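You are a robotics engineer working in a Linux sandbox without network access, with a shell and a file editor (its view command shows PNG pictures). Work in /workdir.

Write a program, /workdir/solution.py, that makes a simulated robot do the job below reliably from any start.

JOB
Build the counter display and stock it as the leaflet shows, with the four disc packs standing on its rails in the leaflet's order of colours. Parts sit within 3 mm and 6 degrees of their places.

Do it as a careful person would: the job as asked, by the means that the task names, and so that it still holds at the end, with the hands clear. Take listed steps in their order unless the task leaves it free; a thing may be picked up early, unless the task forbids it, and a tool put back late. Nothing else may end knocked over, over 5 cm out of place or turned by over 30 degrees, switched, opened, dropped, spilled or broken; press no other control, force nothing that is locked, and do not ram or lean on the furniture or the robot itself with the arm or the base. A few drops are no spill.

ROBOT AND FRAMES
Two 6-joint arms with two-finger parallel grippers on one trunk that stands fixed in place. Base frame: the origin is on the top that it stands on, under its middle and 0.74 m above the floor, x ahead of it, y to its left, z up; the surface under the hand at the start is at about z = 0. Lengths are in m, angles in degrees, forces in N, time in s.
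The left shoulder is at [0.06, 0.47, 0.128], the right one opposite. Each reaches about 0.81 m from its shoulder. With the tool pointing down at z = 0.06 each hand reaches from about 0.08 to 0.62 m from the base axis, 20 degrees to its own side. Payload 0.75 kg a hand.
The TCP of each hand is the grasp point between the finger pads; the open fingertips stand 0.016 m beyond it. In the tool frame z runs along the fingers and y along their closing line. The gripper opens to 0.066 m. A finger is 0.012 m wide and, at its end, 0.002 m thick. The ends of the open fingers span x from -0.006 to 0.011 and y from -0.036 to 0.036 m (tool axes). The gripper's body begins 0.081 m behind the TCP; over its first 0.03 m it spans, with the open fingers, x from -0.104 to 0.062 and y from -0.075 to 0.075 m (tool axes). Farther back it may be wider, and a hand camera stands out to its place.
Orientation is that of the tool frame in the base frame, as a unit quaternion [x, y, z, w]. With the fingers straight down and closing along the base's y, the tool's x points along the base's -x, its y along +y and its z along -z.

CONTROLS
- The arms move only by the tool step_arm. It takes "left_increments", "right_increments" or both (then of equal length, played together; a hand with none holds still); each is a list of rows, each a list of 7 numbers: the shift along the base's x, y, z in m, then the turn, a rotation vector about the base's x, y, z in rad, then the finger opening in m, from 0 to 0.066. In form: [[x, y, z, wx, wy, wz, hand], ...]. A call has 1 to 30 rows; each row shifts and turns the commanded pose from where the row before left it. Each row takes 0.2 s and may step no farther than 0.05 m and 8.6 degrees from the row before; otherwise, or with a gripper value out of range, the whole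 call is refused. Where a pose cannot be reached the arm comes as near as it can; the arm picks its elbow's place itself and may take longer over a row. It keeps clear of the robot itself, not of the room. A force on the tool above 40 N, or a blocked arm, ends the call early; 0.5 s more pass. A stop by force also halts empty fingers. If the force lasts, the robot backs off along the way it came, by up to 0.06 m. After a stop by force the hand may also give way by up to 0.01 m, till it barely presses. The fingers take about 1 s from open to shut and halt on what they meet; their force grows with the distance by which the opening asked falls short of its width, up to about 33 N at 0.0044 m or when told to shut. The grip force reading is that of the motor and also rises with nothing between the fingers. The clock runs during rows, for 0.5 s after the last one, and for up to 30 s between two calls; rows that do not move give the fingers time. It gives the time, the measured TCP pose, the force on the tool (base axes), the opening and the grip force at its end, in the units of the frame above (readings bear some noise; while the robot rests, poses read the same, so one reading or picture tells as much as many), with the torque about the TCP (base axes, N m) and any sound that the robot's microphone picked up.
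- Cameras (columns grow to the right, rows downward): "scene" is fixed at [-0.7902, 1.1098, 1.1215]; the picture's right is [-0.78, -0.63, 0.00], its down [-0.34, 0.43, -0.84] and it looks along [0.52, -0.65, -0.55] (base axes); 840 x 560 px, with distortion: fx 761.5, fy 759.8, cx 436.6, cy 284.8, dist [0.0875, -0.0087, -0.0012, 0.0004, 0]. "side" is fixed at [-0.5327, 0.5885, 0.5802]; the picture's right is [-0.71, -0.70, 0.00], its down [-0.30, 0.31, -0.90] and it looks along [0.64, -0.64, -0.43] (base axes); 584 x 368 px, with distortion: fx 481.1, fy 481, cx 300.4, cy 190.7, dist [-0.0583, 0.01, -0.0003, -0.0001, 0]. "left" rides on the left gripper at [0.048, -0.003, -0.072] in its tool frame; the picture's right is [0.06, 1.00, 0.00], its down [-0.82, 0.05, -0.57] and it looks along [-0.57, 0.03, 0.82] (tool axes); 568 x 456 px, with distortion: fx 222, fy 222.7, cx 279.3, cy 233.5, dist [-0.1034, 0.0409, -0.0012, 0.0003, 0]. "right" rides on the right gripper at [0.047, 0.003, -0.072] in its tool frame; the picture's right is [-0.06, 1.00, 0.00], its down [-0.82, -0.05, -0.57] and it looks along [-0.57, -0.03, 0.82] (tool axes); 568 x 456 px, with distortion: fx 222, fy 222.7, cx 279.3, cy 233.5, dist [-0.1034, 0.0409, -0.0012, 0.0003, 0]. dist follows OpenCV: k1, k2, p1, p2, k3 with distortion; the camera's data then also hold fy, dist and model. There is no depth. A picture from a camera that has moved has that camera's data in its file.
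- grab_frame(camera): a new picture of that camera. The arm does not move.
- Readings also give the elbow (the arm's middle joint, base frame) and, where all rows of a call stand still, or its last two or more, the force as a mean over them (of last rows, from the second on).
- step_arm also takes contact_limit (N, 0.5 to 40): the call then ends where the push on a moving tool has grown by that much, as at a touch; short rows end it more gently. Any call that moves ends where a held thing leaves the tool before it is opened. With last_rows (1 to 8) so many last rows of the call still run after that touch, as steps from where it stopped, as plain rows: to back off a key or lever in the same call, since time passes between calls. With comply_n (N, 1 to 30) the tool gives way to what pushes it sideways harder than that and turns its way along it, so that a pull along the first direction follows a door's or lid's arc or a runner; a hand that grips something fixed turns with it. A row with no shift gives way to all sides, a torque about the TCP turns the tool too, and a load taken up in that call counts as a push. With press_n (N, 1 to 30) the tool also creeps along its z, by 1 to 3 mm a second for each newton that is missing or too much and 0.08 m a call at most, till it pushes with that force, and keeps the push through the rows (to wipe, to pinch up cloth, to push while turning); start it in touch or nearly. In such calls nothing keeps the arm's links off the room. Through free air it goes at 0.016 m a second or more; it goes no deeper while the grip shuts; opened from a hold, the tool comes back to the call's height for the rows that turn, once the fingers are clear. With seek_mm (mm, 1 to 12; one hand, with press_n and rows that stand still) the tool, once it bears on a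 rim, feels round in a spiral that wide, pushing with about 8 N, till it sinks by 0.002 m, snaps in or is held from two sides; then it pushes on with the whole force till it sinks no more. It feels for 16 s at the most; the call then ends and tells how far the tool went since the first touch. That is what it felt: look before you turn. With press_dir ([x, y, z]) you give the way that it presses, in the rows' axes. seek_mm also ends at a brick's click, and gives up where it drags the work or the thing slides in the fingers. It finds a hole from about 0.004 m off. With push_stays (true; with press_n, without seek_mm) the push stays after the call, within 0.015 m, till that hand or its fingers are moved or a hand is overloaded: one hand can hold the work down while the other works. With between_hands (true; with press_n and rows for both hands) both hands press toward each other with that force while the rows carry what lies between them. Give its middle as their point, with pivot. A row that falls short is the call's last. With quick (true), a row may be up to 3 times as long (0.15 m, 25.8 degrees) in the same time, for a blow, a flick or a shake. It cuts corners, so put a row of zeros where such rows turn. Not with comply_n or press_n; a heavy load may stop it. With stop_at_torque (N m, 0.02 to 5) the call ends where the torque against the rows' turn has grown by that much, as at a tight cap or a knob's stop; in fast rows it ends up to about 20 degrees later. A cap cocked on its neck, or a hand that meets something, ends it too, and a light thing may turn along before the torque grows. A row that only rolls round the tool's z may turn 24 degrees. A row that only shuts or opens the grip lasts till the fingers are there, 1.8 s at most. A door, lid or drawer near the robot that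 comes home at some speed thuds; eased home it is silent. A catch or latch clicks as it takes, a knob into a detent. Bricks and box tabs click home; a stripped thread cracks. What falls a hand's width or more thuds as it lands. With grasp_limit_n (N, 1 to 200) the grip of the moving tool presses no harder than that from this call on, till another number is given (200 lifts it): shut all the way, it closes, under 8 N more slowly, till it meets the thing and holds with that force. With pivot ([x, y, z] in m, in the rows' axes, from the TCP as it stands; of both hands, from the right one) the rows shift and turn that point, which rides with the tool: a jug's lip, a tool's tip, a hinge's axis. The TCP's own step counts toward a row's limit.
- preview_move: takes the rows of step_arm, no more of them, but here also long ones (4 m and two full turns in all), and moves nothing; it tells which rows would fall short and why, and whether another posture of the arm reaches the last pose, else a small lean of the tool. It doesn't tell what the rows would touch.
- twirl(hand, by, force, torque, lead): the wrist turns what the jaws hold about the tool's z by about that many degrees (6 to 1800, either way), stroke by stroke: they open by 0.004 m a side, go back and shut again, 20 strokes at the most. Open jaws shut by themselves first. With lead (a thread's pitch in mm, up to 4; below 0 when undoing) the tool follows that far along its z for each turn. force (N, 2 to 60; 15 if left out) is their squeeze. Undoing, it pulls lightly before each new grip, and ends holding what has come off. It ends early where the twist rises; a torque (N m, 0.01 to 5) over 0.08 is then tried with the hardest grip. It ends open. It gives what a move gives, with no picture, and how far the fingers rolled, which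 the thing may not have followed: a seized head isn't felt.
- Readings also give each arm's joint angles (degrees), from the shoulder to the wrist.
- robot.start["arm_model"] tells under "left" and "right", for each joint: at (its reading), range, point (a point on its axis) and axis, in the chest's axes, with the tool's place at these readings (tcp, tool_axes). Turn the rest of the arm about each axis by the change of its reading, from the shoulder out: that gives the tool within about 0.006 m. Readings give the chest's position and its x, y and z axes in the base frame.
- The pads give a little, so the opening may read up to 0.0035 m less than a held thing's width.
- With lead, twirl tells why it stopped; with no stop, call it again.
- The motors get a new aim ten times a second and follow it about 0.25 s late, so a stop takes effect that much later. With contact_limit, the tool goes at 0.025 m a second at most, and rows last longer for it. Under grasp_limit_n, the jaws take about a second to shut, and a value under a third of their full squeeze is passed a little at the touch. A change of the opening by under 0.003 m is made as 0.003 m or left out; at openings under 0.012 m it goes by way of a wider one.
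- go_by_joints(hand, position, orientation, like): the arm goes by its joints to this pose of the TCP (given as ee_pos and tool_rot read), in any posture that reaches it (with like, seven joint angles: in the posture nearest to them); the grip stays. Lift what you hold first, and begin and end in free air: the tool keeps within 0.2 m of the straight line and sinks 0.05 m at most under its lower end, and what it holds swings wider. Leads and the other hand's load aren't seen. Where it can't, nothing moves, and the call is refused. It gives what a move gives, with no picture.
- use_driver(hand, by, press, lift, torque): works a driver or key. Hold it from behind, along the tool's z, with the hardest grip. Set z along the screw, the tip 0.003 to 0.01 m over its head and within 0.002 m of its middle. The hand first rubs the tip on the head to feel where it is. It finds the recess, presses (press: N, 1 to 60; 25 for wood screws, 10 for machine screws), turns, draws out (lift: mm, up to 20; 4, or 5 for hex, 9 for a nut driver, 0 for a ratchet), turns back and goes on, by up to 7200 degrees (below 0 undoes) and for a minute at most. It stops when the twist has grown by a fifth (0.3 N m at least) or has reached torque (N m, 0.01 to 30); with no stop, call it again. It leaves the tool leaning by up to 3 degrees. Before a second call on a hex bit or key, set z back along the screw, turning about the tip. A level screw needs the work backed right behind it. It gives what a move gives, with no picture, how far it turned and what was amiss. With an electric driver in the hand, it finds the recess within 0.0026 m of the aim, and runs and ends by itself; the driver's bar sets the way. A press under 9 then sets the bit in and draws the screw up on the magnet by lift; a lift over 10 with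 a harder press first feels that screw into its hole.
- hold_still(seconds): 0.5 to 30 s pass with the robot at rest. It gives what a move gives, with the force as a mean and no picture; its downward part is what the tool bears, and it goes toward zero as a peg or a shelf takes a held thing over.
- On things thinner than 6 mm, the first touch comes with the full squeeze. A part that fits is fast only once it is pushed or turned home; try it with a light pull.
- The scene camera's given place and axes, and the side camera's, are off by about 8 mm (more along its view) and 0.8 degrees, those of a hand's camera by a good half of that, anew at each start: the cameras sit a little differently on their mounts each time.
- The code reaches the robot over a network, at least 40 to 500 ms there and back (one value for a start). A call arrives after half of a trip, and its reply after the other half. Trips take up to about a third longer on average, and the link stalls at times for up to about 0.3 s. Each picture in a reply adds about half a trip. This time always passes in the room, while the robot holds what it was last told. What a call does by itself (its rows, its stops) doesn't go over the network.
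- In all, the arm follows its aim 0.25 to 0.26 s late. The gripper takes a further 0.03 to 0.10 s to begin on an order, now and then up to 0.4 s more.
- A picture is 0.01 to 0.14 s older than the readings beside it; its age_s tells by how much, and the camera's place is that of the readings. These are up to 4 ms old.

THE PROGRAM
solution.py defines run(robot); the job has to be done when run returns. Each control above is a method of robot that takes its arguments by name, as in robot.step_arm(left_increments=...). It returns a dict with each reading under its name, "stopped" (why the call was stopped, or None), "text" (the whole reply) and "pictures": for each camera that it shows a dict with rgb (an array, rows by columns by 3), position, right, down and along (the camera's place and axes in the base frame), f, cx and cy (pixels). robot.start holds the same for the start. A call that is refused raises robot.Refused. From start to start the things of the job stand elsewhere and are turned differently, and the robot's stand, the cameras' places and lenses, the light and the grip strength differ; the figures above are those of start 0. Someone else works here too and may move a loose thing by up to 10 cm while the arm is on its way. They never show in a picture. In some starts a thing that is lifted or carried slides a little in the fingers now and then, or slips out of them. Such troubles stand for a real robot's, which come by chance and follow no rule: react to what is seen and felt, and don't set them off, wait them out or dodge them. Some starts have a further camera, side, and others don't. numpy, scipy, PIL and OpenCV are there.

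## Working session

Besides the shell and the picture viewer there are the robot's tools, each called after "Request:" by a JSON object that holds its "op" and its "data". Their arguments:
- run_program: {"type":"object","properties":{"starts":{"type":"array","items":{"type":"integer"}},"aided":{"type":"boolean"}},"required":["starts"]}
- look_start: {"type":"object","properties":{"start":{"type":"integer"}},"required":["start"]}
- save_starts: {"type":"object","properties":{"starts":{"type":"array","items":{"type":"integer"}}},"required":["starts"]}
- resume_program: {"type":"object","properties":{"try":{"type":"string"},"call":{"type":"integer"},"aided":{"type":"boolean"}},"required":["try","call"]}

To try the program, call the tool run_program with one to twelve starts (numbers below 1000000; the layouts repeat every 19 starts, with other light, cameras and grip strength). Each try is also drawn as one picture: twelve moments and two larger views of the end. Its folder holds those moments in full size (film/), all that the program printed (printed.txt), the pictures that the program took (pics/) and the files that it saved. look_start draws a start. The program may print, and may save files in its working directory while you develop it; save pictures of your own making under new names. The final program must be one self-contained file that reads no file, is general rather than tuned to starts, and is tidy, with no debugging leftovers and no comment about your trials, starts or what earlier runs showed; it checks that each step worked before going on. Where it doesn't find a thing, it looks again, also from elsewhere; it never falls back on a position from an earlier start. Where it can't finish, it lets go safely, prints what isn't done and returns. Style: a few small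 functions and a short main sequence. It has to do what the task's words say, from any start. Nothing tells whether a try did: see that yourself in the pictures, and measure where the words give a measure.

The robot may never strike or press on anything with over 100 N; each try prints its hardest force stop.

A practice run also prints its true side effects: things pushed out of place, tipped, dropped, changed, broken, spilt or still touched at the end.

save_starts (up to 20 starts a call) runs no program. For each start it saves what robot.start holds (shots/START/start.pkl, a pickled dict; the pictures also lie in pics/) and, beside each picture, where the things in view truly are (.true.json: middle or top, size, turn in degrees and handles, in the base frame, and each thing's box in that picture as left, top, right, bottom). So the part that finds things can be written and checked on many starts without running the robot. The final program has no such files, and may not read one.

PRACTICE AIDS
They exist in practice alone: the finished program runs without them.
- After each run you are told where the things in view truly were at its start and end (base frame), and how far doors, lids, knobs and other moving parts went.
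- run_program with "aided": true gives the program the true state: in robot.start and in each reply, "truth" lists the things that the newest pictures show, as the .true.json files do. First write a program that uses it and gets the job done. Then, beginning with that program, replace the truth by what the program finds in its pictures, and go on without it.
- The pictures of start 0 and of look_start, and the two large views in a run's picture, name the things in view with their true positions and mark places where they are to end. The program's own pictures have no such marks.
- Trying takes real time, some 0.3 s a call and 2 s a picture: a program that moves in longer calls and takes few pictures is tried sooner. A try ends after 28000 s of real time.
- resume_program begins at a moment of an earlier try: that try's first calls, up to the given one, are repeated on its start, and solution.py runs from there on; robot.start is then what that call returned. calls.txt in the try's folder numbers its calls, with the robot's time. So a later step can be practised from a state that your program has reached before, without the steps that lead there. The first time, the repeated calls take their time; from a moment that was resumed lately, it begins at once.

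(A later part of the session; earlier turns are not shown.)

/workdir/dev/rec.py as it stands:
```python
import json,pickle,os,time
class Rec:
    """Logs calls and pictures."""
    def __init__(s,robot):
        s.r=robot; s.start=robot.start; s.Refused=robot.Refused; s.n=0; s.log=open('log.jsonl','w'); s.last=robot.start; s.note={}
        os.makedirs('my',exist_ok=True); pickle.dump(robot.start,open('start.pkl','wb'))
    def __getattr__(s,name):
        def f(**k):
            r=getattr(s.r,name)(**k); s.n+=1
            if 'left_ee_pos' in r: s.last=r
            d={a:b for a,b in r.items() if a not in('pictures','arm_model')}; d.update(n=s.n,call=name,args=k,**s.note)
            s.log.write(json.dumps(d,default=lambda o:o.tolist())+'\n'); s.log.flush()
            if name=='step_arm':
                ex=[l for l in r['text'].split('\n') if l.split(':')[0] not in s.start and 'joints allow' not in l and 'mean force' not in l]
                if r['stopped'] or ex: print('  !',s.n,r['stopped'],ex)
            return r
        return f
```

Request:
{"op": "run_program", "data": {"starts": [57,45]}}

```text
start 57: the program ran to its end; ended at 1257 s after 467 calls; force stops 0; side effects: none; picture: runs/026_start57/film.png
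truly, at the start (base frame, m): display base middle [0.238, 0.05, 0.011], turned -8.0 degrees; display side middle [0.351, 0.307, 0.069], turned -78.0 degrees; display side middle [0.363, 0.254, 0.069], turned -78.0 degrees; price tag middle [0.369, 0.202, 0.025], turned -78.0 degrees; header sign middle [0.215, 0.281, 0.035], turned -114.0 degrees; beaded rail middle [0.216, -0.246, 0.019], turned -86.0 degrees; beaded rail middle [0.268, -0.243, 0.019], turned -86.0 degrees; disc pack middle [0.269, -0.428, 0.035], turned -85.0 degrees; disc pack middle [0.04, -0.27, 0.035], turned 2.0 degrees; disc pack middle [0.1, -0.127, 0.035], turned -86.0 degrees; disc pack middle [0.425, -0.46, 0.035], turned -72.0 degrees; leaflet middle [0.569, -0.002, 0.133], turned -90.0 degrees; rail rest middle [0.241, -0.244, 0.011], turned -86.0 degrees; parts rack middle [0.358, 0.252, 0.01], turned -78.0 degrees; pack rest middle [0.37, -0.245, 0.007], turned -90.0 degrees; sign rest middle [0.215, 0.281, 0.008], turned -114.0 degrees
truly, at the end (base frame, m): display base middle [0.238, 0.048, 0.011], turned -9.0 degrees; display side middle [0.335, 0.041, 0.071], turned -9.0 degrees; display side middle [0.143, 0.07, 0.071], turned -9.0 degrees; price tag middle [0.229, -0.011, 0.027], turned -9.0 degrees; header sign middle [0.246, 0.1, 0.13], turned -9.0 degrees; beaded rail middle [0.241, 0.065, 0.042], turned 171.0 degrees; beaded rail middle [0.234, 0.016, 0.042], turned -9.0 degrees; disc pack middle [0.177, 0.05, 0.073], turned -9.0 degrees; disc pack middle [0.218, 0.044, 0.073], turned -9.0 degrees; disc pack middle [0.259, 0.037, 0.073], turned -9.0 degrees; disc pack middle [0.3, 0.031, 0.073], turned -9.0 degrees; sign rest middle [0.213, 0.282, 0.008], turned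 -115.0 degrees; rail rest middle [0.243, -0.244, 0.011], turned -86.0 degrees; parts rack middle [0.355, 0.255, 0.01], turned -79.0 degrees; pack rest middle [0.37, -0.245, 0.007], turned -90.0 degrees; clamp bar middle [0.215, -0.67, 0.016], turned -90.0 degrees
DONE 168

start 45: the program ran to its end; ended at 1571 s after 577 calls; force stops 0; side effects: none; picture: runs/026_start45/film.png
truly, at the start (base frame, m): display base middle [0.288, 0.023, 0.011], turned -79.0 degrees; display side middle [0.381, 0.321, 0.069], turned -103.0 degrees; display side middle [0.369, 0.267, 0.069], turned -103.0 degrees; price tag middle [0.353, 0.218, 0.025], turned -103.0 degrees; header sign middle [0.213, 0.33, 0.035], turned -77.0 degrees; beaded rail middle [0.226, -0.29, 0.019], turned -95.0 degrees; beaded rail middle [0.278, -0.294, 0.019], turned -95.0 degrees; disc pack middle [0.449, -0.369, 0.035], turned -87.0 degrees; disc pack middle [0.462, -0.296, 0.035], turned 0.0 degrees; disc pack middle [0.111, -0.076, 0.035], turned 24.0 degrees; disc pack middle [0.421, -0.047, 0.035], turned -2.0 degrees; parts rack middle [0.364, 0.268, 0.01], turned -103.0 degrees; sign rest middle [0.213, 0.33, 0.008], turned -77.0 degrees; pack rest middle [0.37, -0.245, 0.007], turned -90.0 degrees; rail rest middle [0.252, -0.292, 0.011], turned -95.0 degrees; leaflet middle [0.569, -0.001, 0.133], turned -92.0 degrees
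truly, at the end (base frame, m): display base middle [0.286, 0.021, 0.011], turned -80.0 degrees; display side middle [0.31, -0.073, 0.071], turned -80.0 degrees; display side middle [0.276, 0.118, 0.071], turned -80.0 degrees; price tag middle [0.227, 0.011, 0.027], turned -80.0 degrees; header sign middle [0.337, 0.031, 0.13], turned -80.0 degrees; beaded rail middle [0.303, 0.024, 0.042], turned 100.0 degrees; beaded rail middle [0.255, 0.015, 0.042], turned 100.0 degrees; disc pack middle [0.268, 0.081, 0.073], turned 100.0 degrees; disc pack middle [0.275, 0.04, 0.073], turned -80.0 degrees; disc pack middle [0.282, -0.001, 0.073], turned 100.0 degrees; disc pack middle [0.29, -0.042, 0.073], turned 100.0 degrees; sign rest middle [0.211, 0.329, 0.008], turned -77.0 degrees; rail rest middle [0.253, -0.293, 0.011], turned -94.0 degrees; parts rack middle [0.364, 0.27, 0.01], turned -102.0 degrees; pack rest middle [0.37, -0.245, 0.007], turned -90.0 degrees; clamp bar middle [0.215, -0.67, 0.016], turned -90.0 degrees
TROUBLE 93 0 the side was not seen in the fingers
TROUBLE 373 5 the pack did not go in
DONE 168
```

```bash
cd /workdir && ls && wc -l src/*.py && cat dev/runner.py && cat dev/build.sh
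```

```text
dev
pics
runs
shots
solution.py
src
start0
v
  176 src/a_geom.py
   52 src/b_parts.py
  153 src/c_vision.py
   55 src/d_kin.py
  193 src/e_arm.py
   46 src/f_calib.py
  162 src/g_find.py
  163 src/h_plan.py
  202 src/i_bench.py
  193 src/j_handle.py
  167 src/k_job.py
 1562 total
"""Dev harness: logging, overlays, checkpoints."""
import sys,os,pickle,time,traceback; sys.path.insert(0,'/workdir/dev')
import main as M
from main import *
from rec import Rec
import sv
np.set_printoptions(suppress=True,linewidth=200)
S1=spread(1,1,1,1,1,1)
NAMED={id(v):k for k,v in vars(M).items() if isinstance(v,(Shape,Thing))}
for sh,gs in GRIPS.items():
    for i,g in enumerate(gs): NAMED[id(g)]=(NAMED[id(sh)],i)
class Pk(pickle.Pickler):
    def persistent_id(s,o): return 'robot' if isinstance(o,Rec) else NAMED.get(id(o))
def save(robot,state,tag=''):
    Pk(open(f'ck_{robot.n}.pkl','wb')).dump(state); print('CHECKPOINT',robot.n,tag)
def restore(robot,path):
    class Un(pickle.Unpickler):
        def persistent_load(s,k): return robot if k=='robot' else getattr(M,k) if isinstance(k,str) else GRIPS[getattr(M,k[0])][k[1]]
    return Un(open(path,'rb')).load()
COUNT=[0]; _align=M.align; ON=[True]
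def align_hook(pictures,things,cov,others=(),tries=60):
    r=_align(pictures,things,cov,others,tries)
    if ON[0] and len(pictures)<=2 and tries==60:
        th=[Thing(t.name,t.shape,r[0]@t.pose) for t in things]; COUNT[0]+=1
        os.makedirs('my',exist_ok=True)
        sv.sheet([sv.draw(p,th,others,s=1.5) for p in pictures],len(pictures),f'my/{COUNT[0]:03d}_{things[0].name}.jpg',labels=[f'{COUNT[0]} {things[0].name} {r[1]:.2f}'])
    return r
M.align=align_hook

def resume(robot,run,call):
    """Restores the checkpoint of a try; numbers calls on from there."""
    robot=Rec(robot); robot.n=call
    return robot,restore(robot,f'/workdir/runs/{run}/ck_{call}.pkl')
import builtins
_print=builtins.print
def quiet():
    """Sends prints to debug.txt; say() prints to both."""
    f=open('debug.txt','w')
    def p(*a,**k): _print(*a,file=f,flush=True)
    builtins.print=p
def say(*a):
    if builtins.print is not _print: builtins.print(*a)
    _print(*a)

def hooks(robot,limit=4):
    """Checkpoints after each fit and before each recovery."""
    fit0,rec0=M.fit,M.recover; n=[0]
    def fit1(bench,step):
        fit0(bench,step); save(robot,bench,f'fit {bench.steps.index(step)}')
    def rec1(bench,trouble):
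        save(robot,(bench,getattr(trouble,'thing',None)),'trouble'); n[0]+=1
        say('TROUBLE',robot.n,[bool(s.part) for s in bench.steps].index(False) if not all(s.part for s in bench.steps) else 'end',trouble)
        if n[0]>limit: raise SystemExit
        rec0(bench,trouble)
    M.fit,M.recover=fit1,rec1
def whole(robot,limit=4):
    robot=Rec(robot); t0=time.process_time(); quiet(); hooks(robot,limit)
    bench=Bench(robot); bench.steps=leaflet_steps(bench,take_stock(bench)); save(robot,bench,'stock')
    go_on(bench)
def go_on(bench):
    try: M.persevere(bench); say('DONE',round(time.process_time()))
    except (Trouble,SystemExit) as e: say('GAVE UP',e)
def carry_on(robot,run,call,limit=4):
    robot,state=resume(robot,run,call); quiet(); hooks(robot,limit)
    if isinstance(state,tuple):
        state,thing=state
        try: M.recover(state,Missing(thing) if thing else Trouble('resumed'))
        except Trouble as e: say('recover failed',e)
    go_on(state)
#!/bin/sh
cat /workdir/src/[a-z]_*.py > /workdir/dev/main.py
```

```bash
cd /workdir && cat src/a_geom.py src/b_parts.py src/c_vision.py
```

```text
"""Builds the counter display and stocks it with the four disc packs."""
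import collections
import contextlib
import functools
import itertools
import math

import cv2
import numpy as np
from scipy.optimize import least_squares
from scipy.spatial import ConvexHull
from scipy.spatial.transform import Rotation

MM = 0.001
DEG = math.pi / 180
RANDOM = np.random.default_rng(0)


class Trouble(Exception):
    """A step did not work."""


class Missing(Trouble):
    def __init__(self, thing):
        super().__init__(f"the {thing.name} is not where it was")
        self.thing = thing


# ---------------------------------------------------------------- poses

def pose(rotation=np.eye(3), place=(0, 0, 0)):
    T = np.eye(4)
    T[:3, :3], T[:3, 3] = rotation, place
    return T


def shift(x=0, y=0, z=0):
    """A shift in millimetres."""
    return pose(place=np.array([x, y, z]) * MM)


def turn(axis, degrees):
    i, j = {"x": (1, 2), "y": (2, 0), "z": (0, 1)}[axis]
    T = np.eye(4)
    T[i, i] = T[j, j] = math.cos(degrees * DEG)
    T[j, i] = math.sin(degrees * DEG)
    T[i, j] = -T[j, i]
    return T


def inv(T):
    return pose(T[:3, :3].T, -T[:3, :3].T @ T[:3, 3])


def carry(T, points):
    return points @ T[:3, :3].T + T[:3, 3]


def nudge(v):
    """The pose of a shift and a rotation vector."""
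    return pose(Rotation.from_rotvec(v[3:]).as_matrix(), v[:3])


def offset(T):
    return np.r_[T[:3, 3], Rotation.from_matrix(T[:3, :3]).as_rotvec()]


def spread(*sizes):
    """Uncertainties along and about x, y and z, given in millimetres and degrees."""
    return np.array(sizes) * ([MM] * 3 + [DEG] * 3)


def unit(v):
    return v / np.maximum(np.linalg.norm(v, axis=-1, keepdims=True), 1e-12)


def heading(T):
    return math.atan2(T[1, 0], T[0, 0]) / DEG


# ---------------------------------------------------------------- shapes

class Prism:
    """An anticlockwise outline with clockwise holes (mm), drawn out along the third of `axes`."""

    def __init__(self, axes, low, high, *loops):
        self.axes = ["xyz".index(a) for a in axes]
        self.low, self.high = low * MM, high * MM
        self.loops = [np.array(loop, float) * MM for loop in loops]
        self.a = np.vstack(self.loops)
        self.b = np.vstack([np.roll(loop, -1, 0) for loop in self.loops])

    def edges(self):
        """Each edge's ends, the normals of its two faces, and whether it only parts facets of a curve."""
        back = np.argsort(self.axes)
        for loop in self.loops:
            ahead = np.roll(loop, -1, 0)
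            normals = np.c_[unit(ahead - loop)[:, ::-1] * [1, -1], np.zeros(len(loop))]
            for a, b, n, before in zip(loop, ahead, normals, np.roll(normals, 1, 0)):
                for z, up in ((self.low, -1.0), (self.high, 1.0)):
                    yield np.array([[*a, z], [*b, z], n, [0, 0, up]])[:, back], False
                yield np.array([[*a, self.low], [*a, self.high], n, before])[:, back], n @ before > 0.85

    def inside(self, flat):
        x, y = flat[:, :1], flat[:, 1:2]
        (ax, ay), (bx, by) = self.a.T, self.b.T
        crossed = ((ay > y) != (by > y)) & (x < ax + (y - ay) * (bx - ax) / (by - ay + 1e-15))
        return crossed.sum(1) % 2 == 1

    def hides(self, points, eye):
        """Whether the line of sight to each point passes through the prism."""
        p, d = points[:, self.axes], (eye - points)[:, self.axes] + 1e-12
        box = np.array([[*self.a.min(0), self.low], [*self.a.max(0), self.high]])
        t = (box[:, None] - p) / d
        t0, t1 = np.maximum(t.min(0).max(1), 0), np.minimum(t.max(0).min(1), 1)
        hidden = t0 < t1
        start = (p + t0[:, None] * d)[hidden, :2] + 1e-7 * unit(d[hidden, :2])
        run = ((t1 - t0)[:, None] * d)[hidden, None, :2]
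        side, to = self.b - self.a, self.a - start[:, None]
        cross = lambda u, v: u[..., 0] * v[..., 1] - u[..., 1] * v[..., 0]
        det = cross(run, side) + 1e-18
        along, across = cross(to, side) / det, cross(to, run) / det
        cut = ((along > 0) & (along < 1) & (across >= 0) & (across <= 1)).any(1)
        hidden[hidden] = cut | self.inside(start)
        return hidden

    def distance(self, points):
        p = points[:, self.axes]
        side, to = self.b - self.a, p[:, None, :2] - self.a
        t = np.clip((to * side).sum(2) / (side * side).sum(1), 0, 1)
        flat = np.linalg.norm(to - t[..., None] * side, axis=2).min(1) * np.where(self.inside(p), -1, 1)
        deep = np.maximum(self.low - p[:, 2], p[:, 2] - self.high)
        return np.hypot(np.maximum(flat, 0), np.maximum(deep, 0)) + np.minimum(np.maximum(flat, deep), 0)


class Shape:
    """Prisms of one colour, with points spaced along their edges."""

    def __init__(self, colour, *prisms, step=2.0):
        self.colour, self.prisms = colour, prisms
        rows = []
        for prism in prisms:
            for (a, b, n1, n2), curved in prism.edges():
                count = max(1, round(np.linalg.norm(b - a) / (step * MM)))
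                rows += [[*(a + (b - a) * (i + 0.5) / count), *unit(b - a), *n1, *n2, curved] for i in range(count)]
        rows = np.array(rows)
        rows = rows[self.distance(rows[:, :3] + 0.2 * MM * (rows[:, 6:9] + rows[:, 9:12])) > 0]
        self.points, self.along, self.n1, self.n2 = np.split(rows[:, :12], 4, 1)
        self.curved = rows[:, 12] > 0
        corners = np.array([edge[0] for prism in prisms for edge, _ in prism.edges()])
        self.low, self.high = corners.min(0), corners.max(0)

    def distance(self, points):
        return np.min([prism.distance(points) for prism in self.prisms], 0)

    def hides(self, points, eye):
        return np.any([prism.hides(points, eye) for prism in self.prisms], 0)


def box(x0, x1, y0, y1):
    return [(x0, y0), (x1, y0), (x1, y1), (x0, y1)]


def arc(x, y, radius, start=0, end=360, step=15):
    return [(x + radius * math.cos(a * DEG), y + radius * math.sin(a * DEG)) for a in np.arange(start, end, step)]


def notch(middle, width, top, bottom):
    """A notch with a flared mouth in an upper edge that runs from right to left."""
    right = [(width / 2 + 1.5, top), (width / 2, top - 3), (width / 2, bottom)]
    return [(middle + x, y) for x, y in right] + [(middle - x, y) for x, y in right[::-1]]


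def hole(x, y, width, length):
    return box(x - width / 2, x + width / 2, y - length / 2, y + length / 2)[::-1]


def slab(axes, low, high, x0, x1, y0, y1, *holes):
    return Prism(axes, low, high, box(x0, x1, y0, y1), *holes)


def mirrored(half):
    """A symmetrical outline from its right half, given from the bottom up."""
    return half + [(-x, y) for x, y in half[::-1]]


# Parts have x along the display's length, y toward its back and z up. The base and the rack have
# their origin on their top, and the sides and the tag have theirs where the tab begins.
BASE = Shape("walnut", Prism(
    "xyz", -22, 0,
    arc(112, 62, 8, 0, 91, 22.5) + arc(-112, 62, 8, 90, 181, 22.5)
    + arc(-112, -67, 8, 180, 271, 22.5) + arc(112, -67, 8, 270, 361, 22.5),
    hole(-97, 0, 9.6, 60.6), hole(97, 0, 9.6, 60.6), hole(0, -61.7, 16.6, 4.6)), step=3)
SIDE = Shape("beech", Prism(
    "yzx", -4.5, 4.5,
    [(-55, 0), (-30, 0), (-30, -12), (-28, -15), (28, -15), (30, -12), (30, 0), (65, 0), (65, 108), (61, 112)]
    + notch(50, 4.6, 112, 92) + [(39, 112), (35, 108), (35, 39), (28, 32)]
    + notch(14, 10.6, 32, 15) + notch(-34, 10.6, 32, 15) + [(-49, 32), (-55, 26)]))
RAIL = Shape("beech", Prism("yzx", -110, 110, arc(0, 0, 5, step=20)),
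             *[Prism("yzx", 41.5 * i - 6.5, 41.5 * i + 6.5, arc(0, 0, 9, step=20)) for i in range(-2, 3)])
DISC = Shape(None, Prism("yzx", -10, 10, arc(0, 0, 35, step=7.5)))
SIGN = Shape("maroon", Prism("xzy", -2, 2, mirrored(
    [(97 - x, 14 - z) for x, z in notch(0, 9.8, 14, 0)] + [(112.5, 0), (115, 2.5), (115, 57.5), (112.5, 60)])))
TAG = Shape("beech", Prism("xzy", -2, 2, mirrored([(6.5, -15), (8, -12), (8, 0), (22, 0), (22, 24), (20, 26)])), step=1)
RACK = Shape("beech", slab("xyz", -20, 0, -75, 75, -45, 45, hole(-55, 0, 10, 61), hole(0, 0, 10, 61),
                           hole(52, 0, 17, 5)), step=3)
SIGN_REST = Shape("beech", slab("xyz", 0, 16, -60, 60, -25, 25), step=3)
RAIL_REST = Shape("walnut", slab("xyz", 0, 5, -96, 96, -7, 7), *[
    Prism("yzx", x - 4, x + 4, mirrored([(45, 0), (45, 22), (32, 22), (32, 14), (20, 14), (20, 22)]))
    for x in (-100, 100)], step=3)
PACK_REST = Shape("beech", Prism("yzx", -105, 105, mirrored([(34, 0), (34, 13), (23, 13), (23, 4)])), step=4)
LEAFLET = Shape("white", slab("xzy", 0, 2, -210, 210, 0, 297), step=6)
STRIPES = 151.5 + 15.6 * (np.arange(4) - 1.5)
PLAN = Shape("walnut", slab("xzy", -0.4, -0.3, 106.5, 196.5, 37.5, 92, *[hole(x, 62, 7.5, 26) for x in STRIPES]))
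TENT = Shape("white", Prism("yzx", -210, 210, [(3, 0), (195, 0), (147, 259)]), step=50)
MAST = Shape(None, Prism("xyz", 0, 110, arc(0, 0, 53, step=30)),
             Prism("xzy", -30, 30, [(-30, 110), (30, 110), (-20, 480), (80, 560), (80, 750), (-110, 750)]), step=50)
STAND = Shape(None, Prism("xyz", 0, 18, arc(0, 0, 110, 22.5, 380, 45)), Prism("xyz", 18, 165, arc(0, 0, 72, step=30)),
              slab("xyz", 0, 50, -190, 0, -60, 60), step=50)
WALL = Shape(None, slab("xyz", 0, 800, 720, 800, -900, 900), step=500)
LIMB = Shape(None, slab("xyz", -20, 320, -30, 30, -30, 30), step=100)
UPPER_LIMB = Shape(None, slab("xyz", 0, 330, -75, 25, -45, 45), step=100)
PALM = Shape(None, slab("xyz", -102, -74, -34, 16, -76, 76), slab("xyz", -96, -69, 28, 62, -12, 12),
             slab("xyz", -138, -88, -110, -45, -26, 26), slab("xyz", -215, -102, -40, 28, -30, 30), step=14)
FINGER = Shape(None, *[Prism("yzx", x0, x1, outline) for x0, x1, outline in (
    (-2, 11, [(0, 17), (0.5, 5), (6.5, 5), (2, 17)]), (-9, 14, [(0.5, 5), (2, -12), (14, -12), (6.5, 5)]),
    (-20, 20, [(2, -12), (5, -34), (25, -34), (14, -12)]),
    (-30, 26, [(5, -34), (7, -74), (28, -74), (28, -44), (25, -34)]))], step=8)

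# ---------------------------------------------------------------- pictures

class Thing:
    def __init__(self, name, shape, place, colour=None, carrier=None):
        self.name, self.shape, self.pose = name, shape, place
        self.colour, self.carrier = colour or shape.colour, carrier

    @property
    def middle(self):
        return carry(self.pose, (self.shape.low + self.shape.high) / 2)


@functools.lru_cache
def finger_hulls(millimetres):
    """The planes that bound convex pieces of the two fingers at an opening, in the tool frame."""
    pieces = ([(11.5, -1, 17), (0.5, -1, 16), (11.5, 4, 17), (0.5, 4, 16), (23, 5, -40), (23, 24, -40),
               (-28, 6, -48), (-28, 24, -48)],
              [(x, y, z) for x, z in ((22, -39), (28, -46), (28, -56), (20, -64), (-28, -46), (-24, -64))
               for y in (5.5, 36)],
              [(x, y, z) for x in (-22, 21) for y in (5.5, 36) for z in (-60, -81)])
    return [ConvexHull((np.array(piece) + [0, millimetres / 2, 0]) * [MM, side * MM, MM]).equations
            for piece in pieces for side in (-1, 1)]


class View:
    """What a hand's camera can see at given joint readings."""

    def __init__(self, arm, joints, opening):
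        self.arm, self.joints, self.fingers = arm, joints, finger_hulls(round(opening / MM))
        self.focal, self.centre, self.size, self.lens = arm.optics
        self.place()

    def place(self):
        self.tool = self.arm.model.tool(self.joints)
        self.camera = self.tool @ self.arm.model.mount

    def project(self, points):
        p = carry(inv(self.camera), points)
        x, y = np.moveaxis(p[..., :2] / np.maximum(p[..., 2:], 1e-3), -1, 0).clip(-3, 3)
        k1, k2, p1, p2, _ = self.lens
        r = x * x + y * y
        gain = 1 + k1 * r + k2 * r * r
        bent = np.stack([x * gain + 2 * p1 * x * y + p2 * (r + 2 * x * x),
                         y * gain + 2 * p2 * x * y + p1 * (r + 2 * y * y)], -1)
        return bent * self.focal + self.centre

    def shows(self, points, things=()):
        """Whether points are in the picture, and hidden neither by the fingers nor by these things."""
        eye, pixels = self.camera[:3, 3], self.project(points)
        seen = ((pixels > 3) & (pixels < self.size - 4)).all(1) & ((points - eye) @ self.camera[:3, 2] > 0.01)
        for planes in self.fingers:
            rate = (points - eye) @ self.tool[:3, :3] @ planes[:, :3].T
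            t = -(planes[:, :3] @ self.arm.model.mount[:3, 3] + planes[:, 3]) / (rate + 1e-15)
            seen &= np.where(rate < 0, t, 0).max(1).clip(0) > np.where(rate >= 0, t, 1).min(1).clip(None, 1)
        for thing in things:
            back = inv(thing.pose)
            if thing.shape is PALM and np.linalg.norm(thing.pose[:3, 3] - self.tool[:3, 3]) < 0.002:
                continue
            start, ends = carry(back, eye), carry(back, points[seen])
            if len(ends) and (np.minimum(start, ends.min(0)) < thing.shape.high).all() \
                    and (np.maximum(start, ends.max(0)) > thing.shape.low).all():
                seen[seen] = ~thing.shape.hides(ends, start)
        return seen

    def outline(self, things, others=()):
        """The edge points of these things that the picture shows, and their edges' directions."""
        rows = []
        for thing in things:
            shape = thing.shape
            sight = unit(carry(inv(thing.pose), self.camera[:3, 3]) - shape.points)
            f1, f2 = (sight * shape.n1).sum(1), (sight * shape.n2).sum(1)
            keep = ((f1 * f2 < 0) | (np.minimum(f1, f2) > 0.12) & ~shape.curved)
            keep &= np.abs((sight * shape.along).sum(1)) < 0.95
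            lifted = shape.points + 0.3 * MM * unit(shape.n1 + shape.n2)
            keep[keep] = self.shows(carry(thing.pose, lifted[keep]), [*things, *others])
            rows.append(np.c_[carry(thing.pose, shape.points[keep]), shape.along[keep] @ thing.pose[:3, :3].T])
        return np.split(np.vstack(rows), 2, 1)


class Picture(View):
    def __init__(self, arm, joints, opening, rgb):
        super().__init__(arm, joints, opening)
        self.rgb = rgb.astype(np.float32)

    def sample(self, pixels):
        return cv2.remap(self.rgb, pixels.astype(np.float32), None, cv2.INTER_CUBIC, borderMode=cv2.BORDER_REPLICATE)

    def edges(self, pixels, normals, reach, count=6):
        """Offsets and strengths of the likeliest edges along each normal."""
        steps = np.arange(-reach - 2, reach + 2.01, 0.5)
        line = pixels[:, None] + steps[:, None] * normals[:, None]
        aside = normals[:, None, ::-1] * [1, -1]
        profile = np.mean([self.sample(line + k * aside) for k in (-1.6, -0.8, 0, 0.8, 1.6)], 0)
        change = profile[:, 3:] - profile[:, :-3]
        grey = change.mean(2, keepdims=True)
        slope = np.linalg.norm(grey + 2 * (change - grey), axis=2)
        left, middle, right = slope[:, :-2], slope[:, 1:-1], slope[:, 2:]
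        where = steps[2:-3] + 0.25 + 0.25 * (left - right) / np.minimum(left - 2 * middle + right, -1e-6)
        sharp = np.maximum(middle - cv2.blur(slope, (13, 1))[:, 1:-1] * 0.8, 0) * (middle >= np.maximum(left, right))
        strength = sharp ** 2 / (sharp ** 2 + 30)
        best = np.argsort(-strength, 1)[:, :count]
        return np.take_along_axis(where, best, 1), np.take_along_axis(strength, best, 1)


def doubt(frame, sizes):
    """The covariance of a small motion about the base's origin, from uncertainties in some frame."""
    R, p = frame[:3, :3], frame[:3, 3]
    lever = np.block([[R, np.cross(p, R.T).T], [np.zeros((3, 3)), R]]) * sizes
    return lever @ lever.T


def edge_terms(picture, things, others, most):
    """Edge points in a picture: their pixels, their normals, and how a small motion moves them along these."""
    points, along = picture.outline(things, others)
    pick = RANDOM.permutation(len(points))[:most]
    points, along = points[pick], along[pick]
    pixels = picture.project(points)
    rates = np.stack([picture.project(points + 1e-5 * e) - pixels for e in np.eye(3)], 2) / 1e-5
    normals = unit(np.einsum("nij,nj->ni", rates, along))[:, ::-1] * [1, -1]
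    pull = np.einsum("ni,nij->nj", normals, rates)
    return pixels, normals, np.c_[pull, np.cross(points, pull)]


def align(pictures, things, covariance, others=(), tries=60):
    """The rigid motion that lays these things' edges on those in the pictures, their match, and its covariance."""
    values, vectors = np.linalg.eigh(covariance)
    root = vectors * np.sqrt(values.clip(1e-14))
    state, motion, match, sure = np.zeros(6), np.eye(4), 0.0, covariance
    for scatter, starts, most in ((1.0, tries, 300), (0.3, tries // 2, 450), (0.0, 1, 1500), (0.0, 1, 1500)):
        moved = [Thing(t.name, t.shape, motion @ t.pose) for t in things]
        terms = [(p, *edge_terms(p, moved, others, most // len(pictures))) for p in pictures]
        J = np.vstack([term[3] for term in terms]) @ root
        if len(J) < 12:
            return motion, 0.0, covariance
        reach = min(3 + 2.5 * scatter * np.percentile(np.linalg.norm(J, axis=1), 90), 60)
        where, strength = np.hstack([p.edges(pixels, normals, reach) for p, pixels, normals, _ in terms if len(pixels)])
        steps = scatter * RANDOM.normal(size=(starts, 6)) * np.linspace(0, 1.5, starts)[:, None] ** 0.5
        share = min(1.0, 60 * len(pictures) / len(J))
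        for width in np.geomspace(max(reach / 8, 1.0), 1.0 if scatter else 0.6, 8):
            miss = where - (steps @ J.T)[..., None]
            near = strength * np.exp(-0.5 * (miss / width) ** 2)
            near *= share / (near.sum(2, keepdims=True) + 0.2) / width ** 2
            normal = (J.T * near.sum(2)[:, None]) @ J + np.eye(6)
            steps += np.linalg.solve(normal, ((near * miss).sum(2) @ J - steps - state)[..., None])[..., 0]
        miss = where - (steps @ J.T)[..., None]
        matches = (strength * np.exp(-0.5 * (miss / (1.2 if scatter else 0.8)) ** 2)).max(2).mean(1)
        best = np.argmax(matches - 0.003 * ((steps + state) ** 2).sum(1))
        state, match, sure = state + steps[best], matches[best], root @ np.linalg.inv(normal[best]) @ root.T
        step, middle = root @ steps[best], moved[0].middle
        motion = pose(place=middle + step[:3] + np.cross(step[3:], middle)) @ nudge(np.r_[0, 0, 0, step[3:]]) \
            @ pose(place=-middle) @ motion
    return motion, match, sure
```

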